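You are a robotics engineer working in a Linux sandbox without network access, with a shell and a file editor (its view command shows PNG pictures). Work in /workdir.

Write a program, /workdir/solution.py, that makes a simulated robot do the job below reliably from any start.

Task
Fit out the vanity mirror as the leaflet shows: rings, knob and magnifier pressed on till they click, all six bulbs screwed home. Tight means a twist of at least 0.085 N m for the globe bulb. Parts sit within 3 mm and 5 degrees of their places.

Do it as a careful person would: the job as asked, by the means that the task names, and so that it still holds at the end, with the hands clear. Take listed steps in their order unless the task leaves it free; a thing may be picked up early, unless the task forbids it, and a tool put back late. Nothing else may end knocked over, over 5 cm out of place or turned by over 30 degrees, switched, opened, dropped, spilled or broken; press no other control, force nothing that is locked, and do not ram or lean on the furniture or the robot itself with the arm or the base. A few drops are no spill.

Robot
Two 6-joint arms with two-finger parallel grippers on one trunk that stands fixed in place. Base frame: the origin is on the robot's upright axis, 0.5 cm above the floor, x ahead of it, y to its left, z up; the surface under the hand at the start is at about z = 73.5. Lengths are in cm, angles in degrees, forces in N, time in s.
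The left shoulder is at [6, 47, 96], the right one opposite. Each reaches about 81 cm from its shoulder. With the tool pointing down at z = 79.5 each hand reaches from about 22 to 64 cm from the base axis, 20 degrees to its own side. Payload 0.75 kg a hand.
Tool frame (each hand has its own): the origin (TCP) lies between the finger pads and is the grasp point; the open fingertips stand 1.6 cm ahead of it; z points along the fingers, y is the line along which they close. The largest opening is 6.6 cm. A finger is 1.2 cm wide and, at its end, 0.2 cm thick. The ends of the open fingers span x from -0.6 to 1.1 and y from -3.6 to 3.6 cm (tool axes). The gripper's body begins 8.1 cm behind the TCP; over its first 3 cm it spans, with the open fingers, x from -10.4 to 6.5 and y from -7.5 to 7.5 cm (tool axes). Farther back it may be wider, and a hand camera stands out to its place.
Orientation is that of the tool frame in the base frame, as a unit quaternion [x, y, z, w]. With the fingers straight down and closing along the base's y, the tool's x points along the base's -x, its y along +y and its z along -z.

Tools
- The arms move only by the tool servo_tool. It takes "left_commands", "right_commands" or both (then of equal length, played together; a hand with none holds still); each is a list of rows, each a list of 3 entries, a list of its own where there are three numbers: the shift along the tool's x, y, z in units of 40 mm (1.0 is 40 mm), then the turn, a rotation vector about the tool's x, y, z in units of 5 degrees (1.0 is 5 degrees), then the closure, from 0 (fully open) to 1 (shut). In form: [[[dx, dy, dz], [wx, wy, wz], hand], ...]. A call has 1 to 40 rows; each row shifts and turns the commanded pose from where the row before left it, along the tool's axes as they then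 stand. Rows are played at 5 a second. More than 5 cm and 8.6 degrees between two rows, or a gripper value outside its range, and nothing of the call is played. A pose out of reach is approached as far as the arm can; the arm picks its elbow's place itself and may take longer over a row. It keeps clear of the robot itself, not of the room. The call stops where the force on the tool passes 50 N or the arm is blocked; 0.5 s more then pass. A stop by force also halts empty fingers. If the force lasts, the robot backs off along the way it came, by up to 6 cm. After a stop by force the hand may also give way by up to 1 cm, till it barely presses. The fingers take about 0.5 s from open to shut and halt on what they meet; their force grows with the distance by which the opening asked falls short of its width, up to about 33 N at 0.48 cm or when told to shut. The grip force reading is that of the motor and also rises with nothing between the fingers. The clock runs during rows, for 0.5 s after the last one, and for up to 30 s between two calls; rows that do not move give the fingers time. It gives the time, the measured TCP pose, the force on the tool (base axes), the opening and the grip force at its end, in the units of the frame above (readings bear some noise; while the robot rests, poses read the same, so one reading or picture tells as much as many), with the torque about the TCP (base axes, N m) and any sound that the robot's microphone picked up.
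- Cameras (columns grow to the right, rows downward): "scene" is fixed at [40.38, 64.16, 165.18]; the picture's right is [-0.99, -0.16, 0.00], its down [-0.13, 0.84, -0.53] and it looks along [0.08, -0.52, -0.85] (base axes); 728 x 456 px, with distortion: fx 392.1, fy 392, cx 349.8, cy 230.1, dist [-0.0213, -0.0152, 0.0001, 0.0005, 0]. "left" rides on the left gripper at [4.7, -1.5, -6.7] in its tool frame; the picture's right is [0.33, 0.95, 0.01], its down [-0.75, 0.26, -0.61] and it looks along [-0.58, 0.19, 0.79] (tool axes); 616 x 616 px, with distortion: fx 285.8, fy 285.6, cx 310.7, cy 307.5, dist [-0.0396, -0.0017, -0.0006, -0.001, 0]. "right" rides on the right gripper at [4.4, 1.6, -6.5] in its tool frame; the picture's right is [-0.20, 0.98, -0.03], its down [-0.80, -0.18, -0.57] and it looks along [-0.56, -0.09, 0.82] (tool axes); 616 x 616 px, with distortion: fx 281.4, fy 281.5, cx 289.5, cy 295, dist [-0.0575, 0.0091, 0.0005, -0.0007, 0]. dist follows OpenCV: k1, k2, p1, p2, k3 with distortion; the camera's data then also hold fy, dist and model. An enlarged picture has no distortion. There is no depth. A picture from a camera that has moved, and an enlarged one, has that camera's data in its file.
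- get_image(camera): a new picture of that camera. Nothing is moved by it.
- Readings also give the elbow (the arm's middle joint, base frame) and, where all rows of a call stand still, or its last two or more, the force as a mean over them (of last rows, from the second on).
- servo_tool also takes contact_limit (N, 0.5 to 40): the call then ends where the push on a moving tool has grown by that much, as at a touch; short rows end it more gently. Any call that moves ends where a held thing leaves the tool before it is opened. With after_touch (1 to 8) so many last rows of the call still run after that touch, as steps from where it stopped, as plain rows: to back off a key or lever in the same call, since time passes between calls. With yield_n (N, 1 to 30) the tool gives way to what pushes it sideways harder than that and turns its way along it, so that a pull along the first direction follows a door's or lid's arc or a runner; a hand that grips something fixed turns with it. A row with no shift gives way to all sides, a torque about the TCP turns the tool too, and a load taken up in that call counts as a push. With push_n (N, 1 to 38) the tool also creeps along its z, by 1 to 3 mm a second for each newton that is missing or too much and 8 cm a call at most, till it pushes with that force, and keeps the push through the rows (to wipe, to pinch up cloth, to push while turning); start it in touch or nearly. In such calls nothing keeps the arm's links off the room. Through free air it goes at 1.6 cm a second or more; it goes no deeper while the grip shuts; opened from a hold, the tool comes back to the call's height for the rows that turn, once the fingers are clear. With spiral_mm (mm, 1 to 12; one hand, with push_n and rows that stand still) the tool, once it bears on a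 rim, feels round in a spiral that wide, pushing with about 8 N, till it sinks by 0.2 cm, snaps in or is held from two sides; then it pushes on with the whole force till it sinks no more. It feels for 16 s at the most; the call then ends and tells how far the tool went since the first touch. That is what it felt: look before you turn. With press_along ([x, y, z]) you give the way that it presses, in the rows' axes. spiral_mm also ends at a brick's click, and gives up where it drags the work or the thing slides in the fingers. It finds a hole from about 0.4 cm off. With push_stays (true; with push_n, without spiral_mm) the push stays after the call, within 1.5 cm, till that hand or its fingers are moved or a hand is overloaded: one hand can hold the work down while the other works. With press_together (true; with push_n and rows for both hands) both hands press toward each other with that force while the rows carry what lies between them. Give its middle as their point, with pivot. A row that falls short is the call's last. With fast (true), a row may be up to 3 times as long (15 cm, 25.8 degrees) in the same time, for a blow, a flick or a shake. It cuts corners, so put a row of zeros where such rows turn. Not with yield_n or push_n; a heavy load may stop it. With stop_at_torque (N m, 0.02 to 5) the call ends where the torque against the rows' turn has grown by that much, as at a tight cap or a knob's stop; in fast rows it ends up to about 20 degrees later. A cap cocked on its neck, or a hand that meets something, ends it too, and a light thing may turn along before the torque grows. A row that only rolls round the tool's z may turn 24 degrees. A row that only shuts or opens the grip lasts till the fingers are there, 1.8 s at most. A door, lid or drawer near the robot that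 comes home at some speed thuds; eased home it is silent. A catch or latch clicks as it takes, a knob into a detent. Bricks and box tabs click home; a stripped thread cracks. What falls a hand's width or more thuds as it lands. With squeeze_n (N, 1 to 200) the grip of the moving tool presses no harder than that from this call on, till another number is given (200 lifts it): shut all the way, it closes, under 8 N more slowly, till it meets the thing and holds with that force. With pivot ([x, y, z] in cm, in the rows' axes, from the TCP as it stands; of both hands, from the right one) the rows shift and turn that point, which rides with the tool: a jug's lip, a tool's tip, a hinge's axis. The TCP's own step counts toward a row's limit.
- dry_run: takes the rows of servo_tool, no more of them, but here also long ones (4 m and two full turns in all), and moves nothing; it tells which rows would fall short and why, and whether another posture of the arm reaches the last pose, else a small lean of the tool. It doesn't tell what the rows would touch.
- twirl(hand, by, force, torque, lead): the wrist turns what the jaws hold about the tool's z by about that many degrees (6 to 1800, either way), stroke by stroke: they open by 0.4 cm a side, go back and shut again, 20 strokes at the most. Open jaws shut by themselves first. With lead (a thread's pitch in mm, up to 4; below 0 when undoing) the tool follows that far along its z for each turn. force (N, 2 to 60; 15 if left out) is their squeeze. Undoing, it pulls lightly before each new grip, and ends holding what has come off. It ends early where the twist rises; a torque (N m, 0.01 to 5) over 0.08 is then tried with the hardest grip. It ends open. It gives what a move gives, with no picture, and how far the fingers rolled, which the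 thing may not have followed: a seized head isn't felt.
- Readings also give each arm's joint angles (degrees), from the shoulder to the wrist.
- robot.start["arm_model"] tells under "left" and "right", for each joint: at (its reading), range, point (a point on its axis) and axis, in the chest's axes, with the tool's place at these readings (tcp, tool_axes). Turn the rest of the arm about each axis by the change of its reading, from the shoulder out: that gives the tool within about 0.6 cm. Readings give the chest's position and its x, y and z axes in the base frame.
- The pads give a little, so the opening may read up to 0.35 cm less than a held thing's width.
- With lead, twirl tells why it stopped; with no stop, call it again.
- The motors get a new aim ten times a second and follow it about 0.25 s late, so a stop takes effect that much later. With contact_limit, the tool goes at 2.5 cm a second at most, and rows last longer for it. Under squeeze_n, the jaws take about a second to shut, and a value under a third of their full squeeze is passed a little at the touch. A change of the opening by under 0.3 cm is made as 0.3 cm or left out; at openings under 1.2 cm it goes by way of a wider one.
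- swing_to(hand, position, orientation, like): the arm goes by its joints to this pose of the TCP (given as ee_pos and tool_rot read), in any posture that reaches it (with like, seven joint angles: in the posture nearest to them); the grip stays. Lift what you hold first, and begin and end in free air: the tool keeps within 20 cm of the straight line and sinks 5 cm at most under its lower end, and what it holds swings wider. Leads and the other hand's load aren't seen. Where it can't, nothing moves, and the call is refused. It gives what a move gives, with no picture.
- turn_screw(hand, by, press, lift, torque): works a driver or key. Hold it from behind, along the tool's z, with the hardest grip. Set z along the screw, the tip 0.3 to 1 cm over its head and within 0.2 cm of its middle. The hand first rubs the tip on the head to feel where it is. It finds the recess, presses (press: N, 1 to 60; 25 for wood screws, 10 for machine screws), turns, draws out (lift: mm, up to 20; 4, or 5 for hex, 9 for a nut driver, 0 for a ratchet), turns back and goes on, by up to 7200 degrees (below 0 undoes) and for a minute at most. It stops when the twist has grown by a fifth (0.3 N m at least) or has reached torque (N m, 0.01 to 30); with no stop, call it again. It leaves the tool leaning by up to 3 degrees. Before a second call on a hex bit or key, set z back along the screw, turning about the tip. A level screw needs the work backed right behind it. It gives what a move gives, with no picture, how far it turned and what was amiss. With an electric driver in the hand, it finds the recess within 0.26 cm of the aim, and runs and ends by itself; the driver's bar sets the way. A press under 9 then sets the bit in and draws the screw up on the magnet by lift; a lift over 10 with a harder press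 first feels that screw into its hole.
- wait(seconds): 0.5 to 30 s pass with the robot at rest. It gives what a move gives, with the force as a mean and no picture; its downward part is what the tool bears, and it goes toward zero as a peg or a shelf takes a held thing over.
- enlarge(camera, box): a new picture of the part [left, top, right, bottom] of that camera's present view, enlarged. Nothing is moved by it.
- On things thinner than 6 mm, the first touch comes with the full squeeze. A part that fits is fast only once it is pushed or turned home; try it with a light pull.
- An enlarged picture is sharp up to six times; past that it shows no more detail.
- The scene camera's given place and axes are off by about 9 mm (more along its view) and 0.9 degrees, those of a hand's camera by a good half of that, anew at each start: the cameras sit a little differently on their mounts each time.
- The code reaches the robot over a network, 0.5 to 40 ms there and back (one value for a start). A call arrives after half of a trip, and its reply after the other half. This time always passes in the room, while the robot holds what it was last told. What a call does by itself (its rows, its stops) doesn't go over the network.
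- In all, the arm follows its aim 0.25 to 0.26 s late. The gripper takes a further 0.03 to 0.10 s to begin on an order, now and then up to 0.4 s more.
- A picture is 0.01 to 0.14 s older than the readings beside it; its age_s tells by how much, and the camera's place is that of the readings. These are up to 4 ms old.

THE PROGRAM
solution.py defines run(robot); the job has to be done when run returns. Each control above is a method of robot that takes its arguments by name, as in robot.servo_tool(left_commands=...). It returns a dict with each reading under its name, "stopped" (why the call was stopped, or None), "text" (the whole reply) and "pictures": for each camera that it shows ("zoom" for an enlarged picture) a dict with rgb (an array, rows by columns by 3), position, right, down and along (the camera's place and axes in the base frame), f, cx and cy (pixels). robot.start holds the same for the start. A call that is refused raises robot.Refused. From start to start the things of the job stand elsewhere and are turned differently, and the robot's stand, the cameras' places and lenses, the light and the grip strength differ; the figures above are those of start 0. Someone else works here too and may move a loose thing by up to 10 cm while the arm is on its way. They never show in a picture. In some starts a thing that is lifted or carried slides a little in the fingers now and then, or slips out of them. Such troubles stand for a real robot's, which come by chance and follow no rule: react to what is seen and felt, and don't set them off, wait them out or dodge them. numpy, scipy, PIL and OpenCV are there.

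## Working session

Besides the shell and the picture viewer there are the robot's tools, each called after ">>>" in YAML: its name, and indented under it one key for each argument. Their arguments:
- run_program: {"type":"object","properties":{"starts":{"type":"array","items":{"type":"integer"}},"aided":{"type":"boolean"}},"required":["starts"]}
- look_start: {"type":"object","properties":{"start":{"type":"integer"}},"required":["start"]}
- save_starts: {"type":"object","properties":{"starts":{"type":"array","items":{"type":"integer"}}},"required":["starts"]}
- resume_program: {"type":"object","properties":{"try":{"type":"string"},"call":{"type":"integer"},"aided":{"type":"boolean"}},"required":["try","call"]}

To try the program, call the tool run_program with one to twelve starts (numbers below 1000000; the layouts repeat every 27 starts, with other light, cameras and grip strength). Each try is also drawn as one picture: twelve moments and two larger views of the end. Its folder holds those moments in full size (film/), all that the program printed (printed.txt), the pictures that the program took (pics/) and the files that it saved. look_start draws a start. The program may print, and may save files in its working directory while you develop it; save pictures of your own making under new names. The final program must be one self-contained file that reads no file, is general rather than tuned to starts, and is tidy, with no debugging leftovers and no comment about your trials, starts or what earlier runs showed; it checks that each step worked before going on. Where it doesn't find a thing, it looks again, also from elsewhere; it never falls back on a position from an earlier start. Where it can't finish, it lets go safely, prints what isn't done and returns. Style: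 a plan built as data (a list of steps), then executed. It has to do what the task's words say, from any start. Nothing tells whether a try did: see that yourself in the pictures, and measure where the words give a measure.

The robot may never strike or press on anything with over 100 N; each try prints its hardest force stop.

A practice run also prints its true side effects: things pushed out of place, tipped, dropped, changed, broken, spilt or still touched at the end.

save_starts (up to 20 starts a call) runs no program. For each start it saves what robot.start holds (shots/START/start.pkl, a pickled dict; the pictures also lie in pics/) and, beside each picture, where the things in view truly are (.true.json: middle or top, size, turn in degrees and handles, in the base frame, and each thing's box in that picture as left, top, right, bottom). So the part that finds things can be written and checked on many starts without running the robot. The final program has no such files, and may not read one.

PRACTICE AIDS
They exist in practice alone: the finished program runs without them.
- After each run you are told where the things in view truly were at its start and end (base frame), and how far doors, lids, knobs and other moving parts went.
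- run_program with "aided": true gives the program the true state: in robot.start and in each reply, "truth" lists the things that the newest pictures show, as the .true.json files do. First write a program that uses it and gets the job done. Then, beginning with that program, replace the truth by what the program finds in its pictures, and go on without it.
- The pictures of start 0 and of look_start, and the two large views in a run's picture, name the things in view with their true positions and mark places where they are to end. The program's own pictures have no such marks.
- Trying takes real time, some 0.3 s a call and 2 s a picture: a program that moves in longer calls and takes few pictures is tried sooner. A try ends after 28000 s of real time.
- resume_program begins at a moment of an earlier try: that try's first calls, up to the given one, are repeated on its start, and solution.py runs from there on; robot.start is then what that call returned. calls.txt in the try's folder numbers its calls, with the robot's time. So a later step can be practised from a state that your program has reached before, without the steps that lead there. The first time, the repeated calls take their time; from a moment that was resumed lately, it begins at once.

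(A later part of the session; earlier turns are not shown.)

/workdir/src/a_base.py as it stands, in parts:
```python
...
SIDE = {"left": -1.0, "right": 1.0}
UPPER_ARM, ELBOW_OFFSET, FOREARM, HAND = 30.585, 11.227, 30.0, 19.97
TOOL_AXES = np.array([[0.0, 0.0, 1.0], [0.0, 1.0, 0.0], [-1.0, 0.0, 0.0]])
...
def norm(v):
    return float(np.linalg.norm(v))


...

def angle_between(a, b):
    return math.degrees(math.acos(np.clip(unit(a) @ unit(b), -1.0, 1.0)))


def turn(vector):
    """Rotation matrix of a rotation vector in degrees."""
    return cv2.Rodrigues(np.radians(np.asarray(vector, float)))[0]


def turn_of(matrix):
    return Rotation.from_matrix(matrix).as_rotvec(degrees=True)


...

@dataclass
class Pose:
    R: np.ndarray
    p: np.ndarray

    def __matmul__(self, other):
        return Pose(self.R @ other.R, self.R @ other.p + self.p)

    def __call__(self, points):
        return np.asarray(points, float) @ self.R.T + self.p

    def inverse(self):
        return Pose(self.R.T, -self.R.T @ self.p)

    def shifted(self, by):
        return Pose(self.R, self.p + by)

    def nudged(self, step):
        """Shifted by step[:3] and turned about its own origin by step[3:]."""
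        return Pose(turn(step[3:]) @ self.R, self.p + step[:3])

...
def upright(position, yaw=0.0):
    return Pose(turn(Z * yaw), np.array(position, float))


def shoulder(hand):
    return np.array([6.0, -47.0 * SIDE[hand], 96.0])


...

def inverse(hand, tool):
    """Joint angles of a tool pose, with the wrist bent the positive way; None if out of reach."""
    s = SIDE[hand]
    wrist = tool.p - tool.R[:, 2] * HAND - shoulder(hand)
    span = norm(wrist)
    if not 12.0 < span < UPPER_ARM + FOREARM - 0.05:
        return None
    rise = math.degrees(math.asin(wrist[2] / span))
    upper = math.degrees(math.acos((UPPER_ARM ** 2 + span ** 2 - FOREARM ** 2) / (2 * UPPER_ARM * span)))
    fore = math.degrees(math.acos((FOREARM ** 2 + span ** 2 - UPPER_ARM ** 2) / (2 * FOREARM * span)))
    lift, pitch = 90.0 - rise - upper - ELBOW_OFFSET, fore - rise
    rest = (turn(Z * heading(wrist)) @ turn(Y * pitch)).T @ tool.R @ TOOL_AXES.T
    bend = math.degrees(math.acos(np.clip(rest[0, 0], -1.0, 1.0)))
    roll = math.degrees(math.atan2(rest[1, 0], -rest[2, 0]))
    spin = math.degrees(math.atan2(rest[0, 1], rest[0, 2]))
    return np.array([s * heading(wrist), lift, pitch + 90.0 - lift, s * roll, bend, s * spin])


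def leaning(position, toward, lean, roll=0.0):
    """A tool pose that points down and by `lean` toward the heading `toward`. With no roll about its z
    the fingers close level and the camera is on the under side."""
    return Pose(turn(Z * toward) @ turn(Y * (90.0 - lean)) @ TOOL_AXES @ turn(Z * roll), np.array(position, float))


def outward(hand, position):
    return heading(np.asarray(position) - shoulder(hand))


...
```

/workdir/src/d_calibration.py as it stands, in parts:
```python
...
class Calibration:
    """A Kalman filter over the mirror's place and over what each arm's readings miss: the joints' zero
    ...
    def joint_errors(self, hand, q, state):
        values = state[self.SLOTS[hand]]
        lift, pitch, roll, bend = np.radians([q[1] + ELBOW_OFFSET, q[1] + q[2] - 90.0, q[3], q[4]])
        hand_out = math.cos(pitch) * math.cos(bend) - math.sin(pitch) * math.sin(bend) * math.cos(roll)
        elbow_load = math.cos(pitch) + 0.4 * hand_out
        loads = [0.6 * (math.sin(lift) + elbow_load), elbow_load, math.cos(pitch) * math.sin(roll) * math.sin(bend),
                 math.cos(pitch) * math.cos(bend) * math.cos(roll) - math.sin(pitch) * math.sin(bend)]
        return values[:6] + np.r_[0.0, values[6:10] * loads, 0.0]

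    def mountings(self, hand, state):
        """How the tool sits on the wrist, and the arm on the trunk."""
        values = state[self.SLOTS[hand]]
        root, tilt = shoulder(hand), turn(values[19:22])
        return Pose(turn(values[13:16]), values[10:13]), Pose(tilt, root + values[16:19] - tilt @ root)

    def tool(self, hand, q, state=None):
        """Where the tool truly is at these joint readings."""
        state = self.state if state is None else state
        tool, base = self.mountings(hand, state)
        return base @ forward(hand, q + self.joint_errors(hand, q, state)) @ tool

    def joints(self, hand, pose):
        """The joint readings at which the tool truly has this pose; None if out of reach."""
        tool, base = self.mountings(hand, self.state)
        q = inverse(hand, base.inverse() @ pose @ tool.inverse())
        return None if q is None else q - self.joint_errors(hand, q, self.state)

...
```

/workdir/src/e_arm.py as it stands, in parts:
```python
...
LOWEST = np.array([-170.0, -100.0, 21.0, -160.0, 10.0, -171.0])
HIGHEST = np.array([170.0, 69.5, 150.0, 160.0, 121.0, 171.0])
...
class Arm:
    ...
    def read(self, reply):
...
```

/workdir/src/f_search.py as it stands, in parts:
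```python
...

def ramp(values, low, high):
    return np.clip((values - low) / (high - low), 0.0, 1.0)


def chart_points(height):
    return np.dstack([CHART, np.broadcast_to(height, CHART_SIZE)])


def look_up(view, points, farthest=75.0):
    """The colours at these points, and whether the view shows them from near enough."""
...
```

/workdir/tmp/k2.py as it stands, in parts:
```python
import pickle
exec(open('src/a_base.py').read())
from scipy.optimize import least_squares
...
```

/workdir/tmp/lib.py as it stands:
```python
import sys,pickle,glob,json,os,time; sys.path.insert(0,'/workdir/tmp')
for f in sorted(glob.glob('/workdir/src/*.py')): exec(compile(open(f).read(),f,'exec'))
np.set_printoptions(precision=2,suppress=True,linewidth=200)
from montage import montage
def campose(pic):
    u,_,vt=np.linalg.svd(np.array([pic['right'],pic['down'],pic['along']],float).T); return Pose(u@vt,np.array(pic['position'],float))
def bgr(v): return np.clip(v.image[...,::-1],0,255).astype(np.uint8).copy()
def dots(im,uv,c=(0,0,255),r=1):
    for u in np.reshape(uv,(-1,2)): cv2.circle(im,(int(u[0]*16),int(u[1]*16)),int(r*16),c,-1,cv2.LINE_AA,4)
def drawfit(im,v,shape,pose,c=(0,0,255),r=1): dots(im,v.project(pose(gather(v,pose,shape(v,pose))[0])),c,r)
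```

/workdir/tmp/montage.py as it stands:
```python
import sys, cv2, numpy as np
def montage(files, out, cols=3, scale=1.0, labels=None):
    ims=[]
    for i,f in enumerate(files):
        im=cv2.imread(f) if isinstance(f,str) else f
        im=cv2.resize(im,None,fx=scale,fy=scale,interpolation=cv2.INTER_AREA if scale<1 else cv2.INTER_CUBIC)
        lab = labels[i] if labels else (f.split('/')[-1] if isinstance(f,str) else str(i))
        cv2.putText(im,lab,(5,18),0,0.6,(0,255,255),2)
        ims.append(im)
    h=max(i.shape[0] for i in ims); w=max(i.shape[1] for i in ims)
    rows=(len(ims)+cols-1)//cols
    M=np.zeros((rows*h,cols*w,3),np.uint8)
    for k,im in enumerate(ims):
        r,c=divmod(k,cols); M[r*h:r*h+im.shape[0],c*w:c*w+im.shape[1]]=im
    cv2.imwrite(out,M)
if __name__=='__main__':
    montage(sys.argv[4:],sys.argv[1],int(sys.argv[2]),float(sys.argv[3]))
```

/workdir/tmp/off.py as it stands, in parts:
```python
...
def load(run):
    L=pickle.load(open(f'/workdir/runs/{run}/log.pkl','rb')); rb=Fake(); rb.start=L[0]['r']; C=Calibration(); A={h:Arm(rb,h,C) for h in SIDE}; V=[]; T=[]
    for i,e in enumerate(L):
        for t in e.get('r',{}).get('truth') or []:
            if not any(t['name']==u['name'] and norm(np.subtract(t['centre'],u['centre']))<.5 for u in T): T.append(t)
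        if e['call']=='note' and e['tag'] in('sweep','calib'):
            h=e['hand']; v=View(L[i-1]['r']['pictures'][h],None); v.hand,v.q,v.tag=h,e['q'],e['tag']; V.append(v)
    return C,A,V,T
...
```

View /workdir/tmp/m0.png

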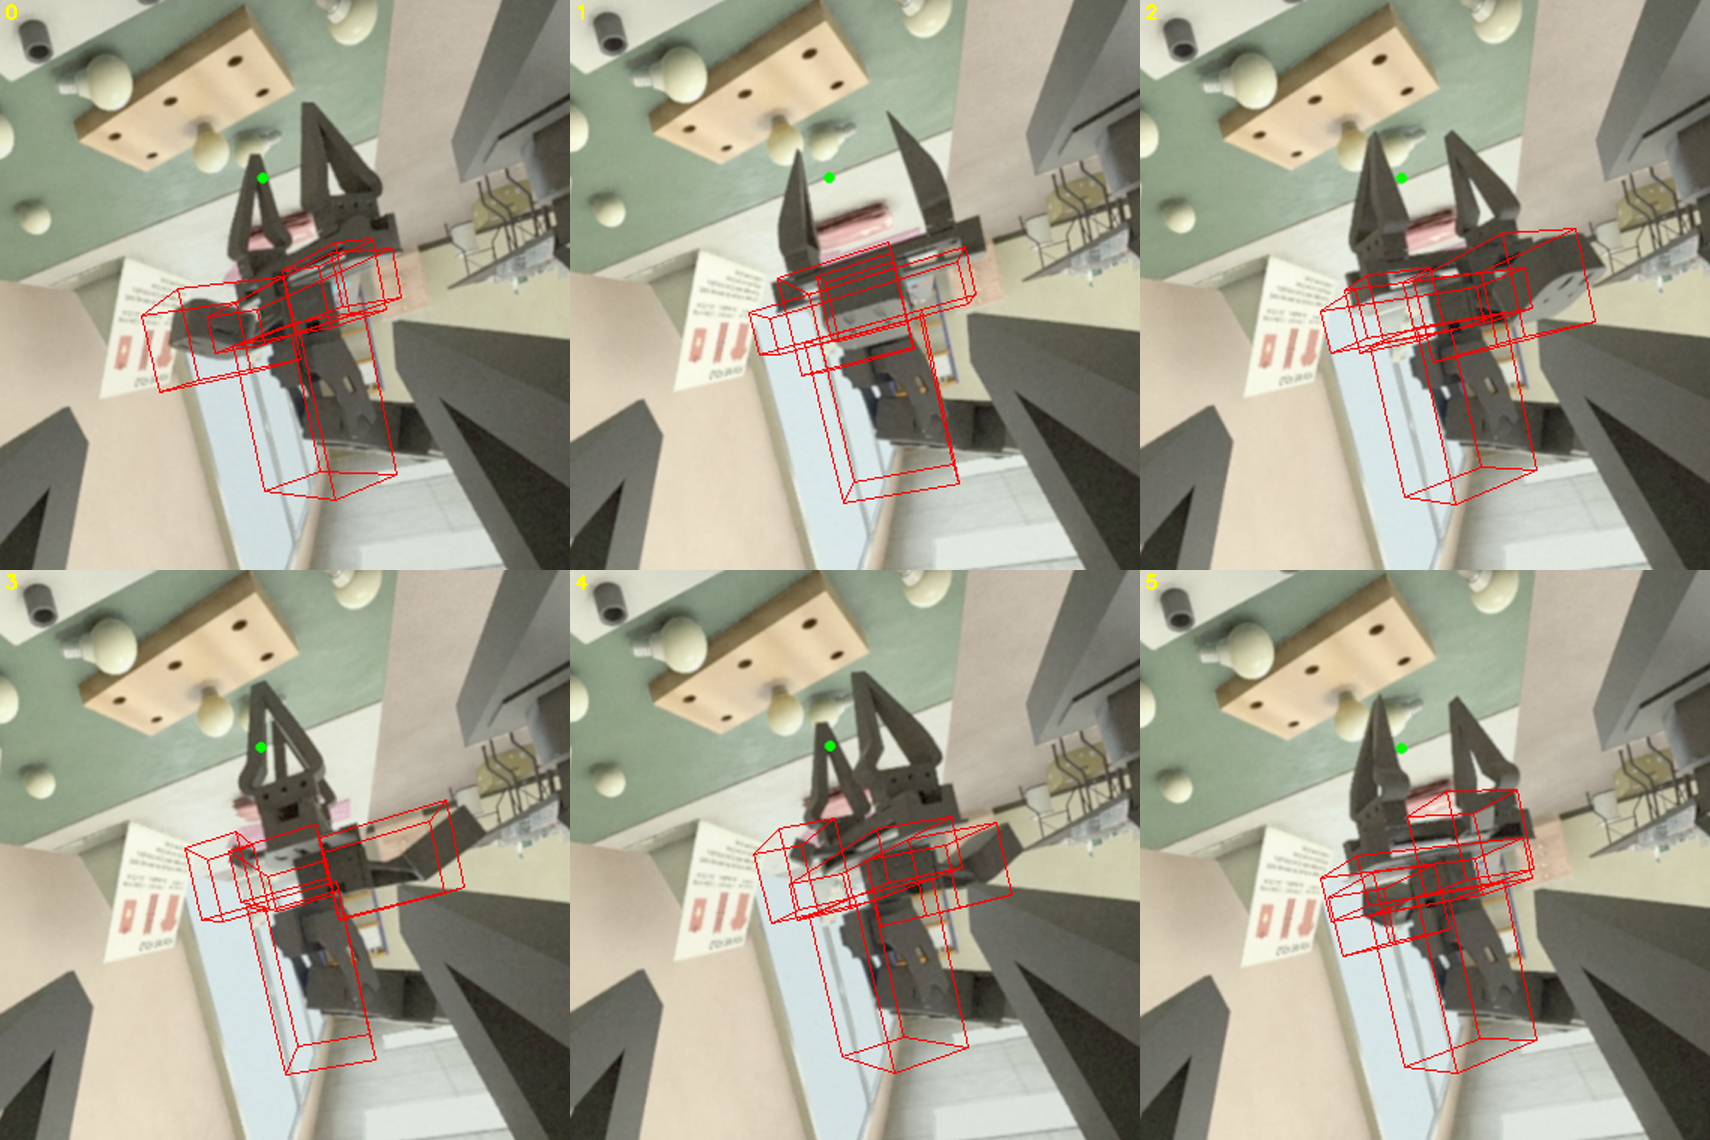

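```bash
cd /workdir && python - <<'E'
import re
s=open('src/a_base.py').read()
s=s.replace('''def turn_of(matrix):''','''def spin(axis, angles):
    """Rotation matrices about one axis, for an angle or an array of them."""
    cross, angles = np.cross(np.eye(3), axis), np.radians(angles)[..., None, None]
    return np.eye(3) + np.sin(angles) * cross + (1.0 - np.cos(angles)) * (cross @ cross)


def turn_of(matrix):''')
s=s.replace('''def angle_between(a, b):''','''def ramp(values, low, high):
    return np.clip((values - low) / (high - low), 0.0, 1.0)


def combinations(*ranges):
    return [values.ravel().astype(float) for values in np.meshgrid(*ranges, indexing="ij")]


def angle_between(a, b):''')
a=s.index('@dataclass\nclass Pose'); b=s.index('    def shifted')
s=s[:a]+'''@dataclass
class Pose:
    """A rotation and a position, or equally shaped arrays of them."""
    R: np.ndarray
    p: np.ndarray

    def __matmul__(self, other):
        return Pose(self.R @ other.R, (self.R @ other.p[..., None])[..., 0] + self.p)

    def __call__(self, points):
        points = np.asarray(points, float)
        return points @ self.R.swapaxes(-1, -2) + (self.p if points.ndim == 1 else self.p[..., None, :])

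    def __getitem__(self, index):
        return Pose(self.R[index], self.p[index])

    def inverse(self):
        return Pose(self.R.T, -self.R.T @ self.p)

'''+s[b:]
s=s.replace('''    return Pose(turn(Z * yaw), np.array(position, float))
''','''    rotation = spin(Z, yaw)
    return Pose(rotation, position + np.zeros(rotation.shape[:-1]))
''')
a=s.index('def inverse(hand, tool)'); b=s.index('def outward')
s=s[:a]+'''def inverse(hand, tool):
    """Joint angles of tool poses, with the wrist bent the positive way; NaN where out of reach."""
    s = SIDE[hand]
    wrist = tool.p - tool.R[..., 2] * HAND - shoulder(hand)
    span = np.linalg.norm(wrist, axis=-1)
    span = np.where((span > 12.0) & (span < UPPER_ARM + FOREARM - 0.02), span, np.nan)
    waist, rise = np.arctan2(wrist[..., 1], wrist[..., 0]), np.arcsin(wrist[..., 2] / span)
    upper = np.arccos((UPPER_ARM ** 2 + span ** 2 - FOREARM ** 2) / (2 * UPPER_ARM * span))
    fore = np.arccos((FOREARM ** 2 + span ** 2 - UPPER_ARM ** 2) / (2 * FOREARM * span))
    lift, pitch = np.pi / 2 - rise - upper - np.radians(ELBOW_OFFSET), fore - rise
    rest = spin(Y, -np.degrees(pitch)) @ spin(Z, -np.degrees(waist)) @ tool.R @ TOOL_AXES.T
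    bend = np.arccos(np.clip(rest[..., 0, 0], -1.0, 1.0))
    roll, twist = np.arctan2(rest[..., 1, 0], -rest[..., 2, 0]), np.arctan2(rest[..., 0, 1], rest[..., 0, 2])
    return np.degrees(np.stack([s * waist, lift, pitch + np.pi / 2 - lift, s * roll, bend, s * twist], -1))


def leaning(position, toward, lean, roll=0.0):
    """A tool pose that points down and by `lean` toward the heading `toward`. With no roll about its z
    the fingers close level and the camera is on the under side."""
    rotation = spin(Z, toward) @ spin(Y, 90.0 - lean) @ TOOL_AXES @ spin(Z, roll)
    return Pose(rotation, position + np.zeros(rotation.shape[:-1]))


'''+s[b:]
open('src/a_base.py','w').write(s)

s=open('src/d_calibration.py').read()
a=s.index('        lift, pitch, roll, bend ='); b=s.index('    def mountings')
s=s[:a]+'''        angles = np.radians([q[..., 1] + ELBOW_OFFSET, q[..., 1] + q[..., 2] - 90.0, q[..., 3], q[..., 4]])
        (sin_lift, sin_pitch, sin_roll, sin_bend), (_, cos_pitch, cos_roll, cos_bend) = np.sin(angles), np.cos(angles)
        elbow_load = cos_pitch + 0.4 * (cos_pitch * cos_bend - sin_pitch * sin_bend * cos_roll)
        loads = [0.6 * (sin_lift + elbow_load), elbow_load, cos_pitch * sin_roll * sin_bend,
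                 cos_pitch * cos_bend * cos_roll - sin_pitch * sin_bend]
        return values[:6] + (np.stack(loads, -1) * values[6:10]) @ np.eye(6)[1:5]

'''+s[b:]
s=s.replace('''has this pose; None if out of reach."""''','''has this pose; NaN if out of reach."""''')
s=s.replace('return None if q is None else q - self.joint_errors(hand, q, self.state)','return q - self.joint_errors(hand, q, self.state)')
open('src/d_calibration.py','w').write(s)
s=open('src/f_search.py').read()
s=s.replace('''def ramp(values, low, high):
    return np.clip((values - low) / (high - low), 0.0, 1.0)


''','')
open('src/f_search.py','w').write(s)
E
cat > tmp/c4.py <<'E'
exec(open('tmp/lib.py').read())
rng=np.random.default_rng(0); C=Calibration(); C.state[:44]=rng.normal(size=44)*np.array(C.ARM_SPREAD*2)
for h in SIDE:
    Q=rng.uniform(LOWEST+5,HIGHEST-5,(200,6)); Q[:,1]=rng.uniform(0,60,200); P=[C.tool(h,q) for q in Q]; B=Pose(np.array([p.R for p in P]),np.array([p.p for p in P]))
    print(np.nanpercentile(np.abs(C.joints(h,B)-Q).max(1),[50,90]),np.abs(C.joints(h,P[0])-Q[0]).max())
print(leaning(np.array([1,2,3.]),np.array([0,10.]),np.array([5,6.]),0.)[1], upright([1,2,3],np.array([0,90.]))(X), upright([1,2,3],30.)([X,Y]))
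print(np.abs(spin(Z,30.)-turn(Z*30)).max())
E
python tmp/c4.py
```

```text
[0.01 0.01] 0.0024648604732426804
[0.   0.01] 0.004035322817235176
Pose(R=array([[-0.98, -0.17,  0.1 ],
       [-0.17,  0.98,  0.02],
       [-0.1 ,  0.  , -0.99]]), p=array([1., 2., 3.])) [[2. 2. 3.]
 [1. 3. 3.]] [[1.87 2.5  3.  ]
 [0.5  2.87 3.  ]]
0.0
```

```bash
cd /workdir && python - <<'E'
import pickle
L=pickle.load(open('runs/012_start25/log.pkl','rb'))
for e in L:
    r=e.get('r') or {}
    if 'snap' in r.get('text',''): print({k:v for k,v in r.items() if k not in('text','truth','pictures') and not k.startswith(('left','chest'))}); break
S=set()
import glob
for f in glob.glob('runs/01[2-6]*/log.pkl'):
    for e in pickle.load(open(f,'rb')):
        r=e.get('r') or {}
        if r.get('stopped'): S.add(r['stopped'][:200])
        for l in r.get('text','').split('\n'):
            if l and not l.startswith(('t:','left','right','chest')): S.add(l[:120])
print(*list(S)[:20],sep='\n')
E
```

```text
{'stopped': None, 't': 134.3, 'right_ee_pos': [31.65, -15.78, 77.8], 'right_tool_rot': [-0.439, 0.898, -0.012, 0.01], 'right_wrist_force': [-4.5, -4.4, 16.5], 'right_mean force': [-3.99, -4.0, 16.01], 'right_torque': [-0.34, 0.23, -0.09], 'right_grip_width': 3.62, 'right_grip_force': 32.9, 'right_joint angles': [51.5, 28.6, 0.0, 107.8, -2.5, 43.3, 1.1], 'right_elbow': [18.2, -31.7, 119.51], "right joints allow a turn about the tool's z of": [170.0, -170.0], 'heard': 'snap'}
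fingers rolled: 180.0
heard: snap
2.16 times; it has an f, cx and cy of its own
taken
strokes: 3
fingers rolled: 179.0
2.18 times; it has an f, cx and cy of its own
2.58 times; it has an f, cx and cy of its own
stopped: the twist at the wrist rose to the torque asked for
the twist at the wrist rose to the torque asked for
strokes: 4
2.54 times; it has an f, cx and cy of its own
2.15 times; it has an f, cx and cy of its own
2.62 times; it has an f, cx and cy of its own
```

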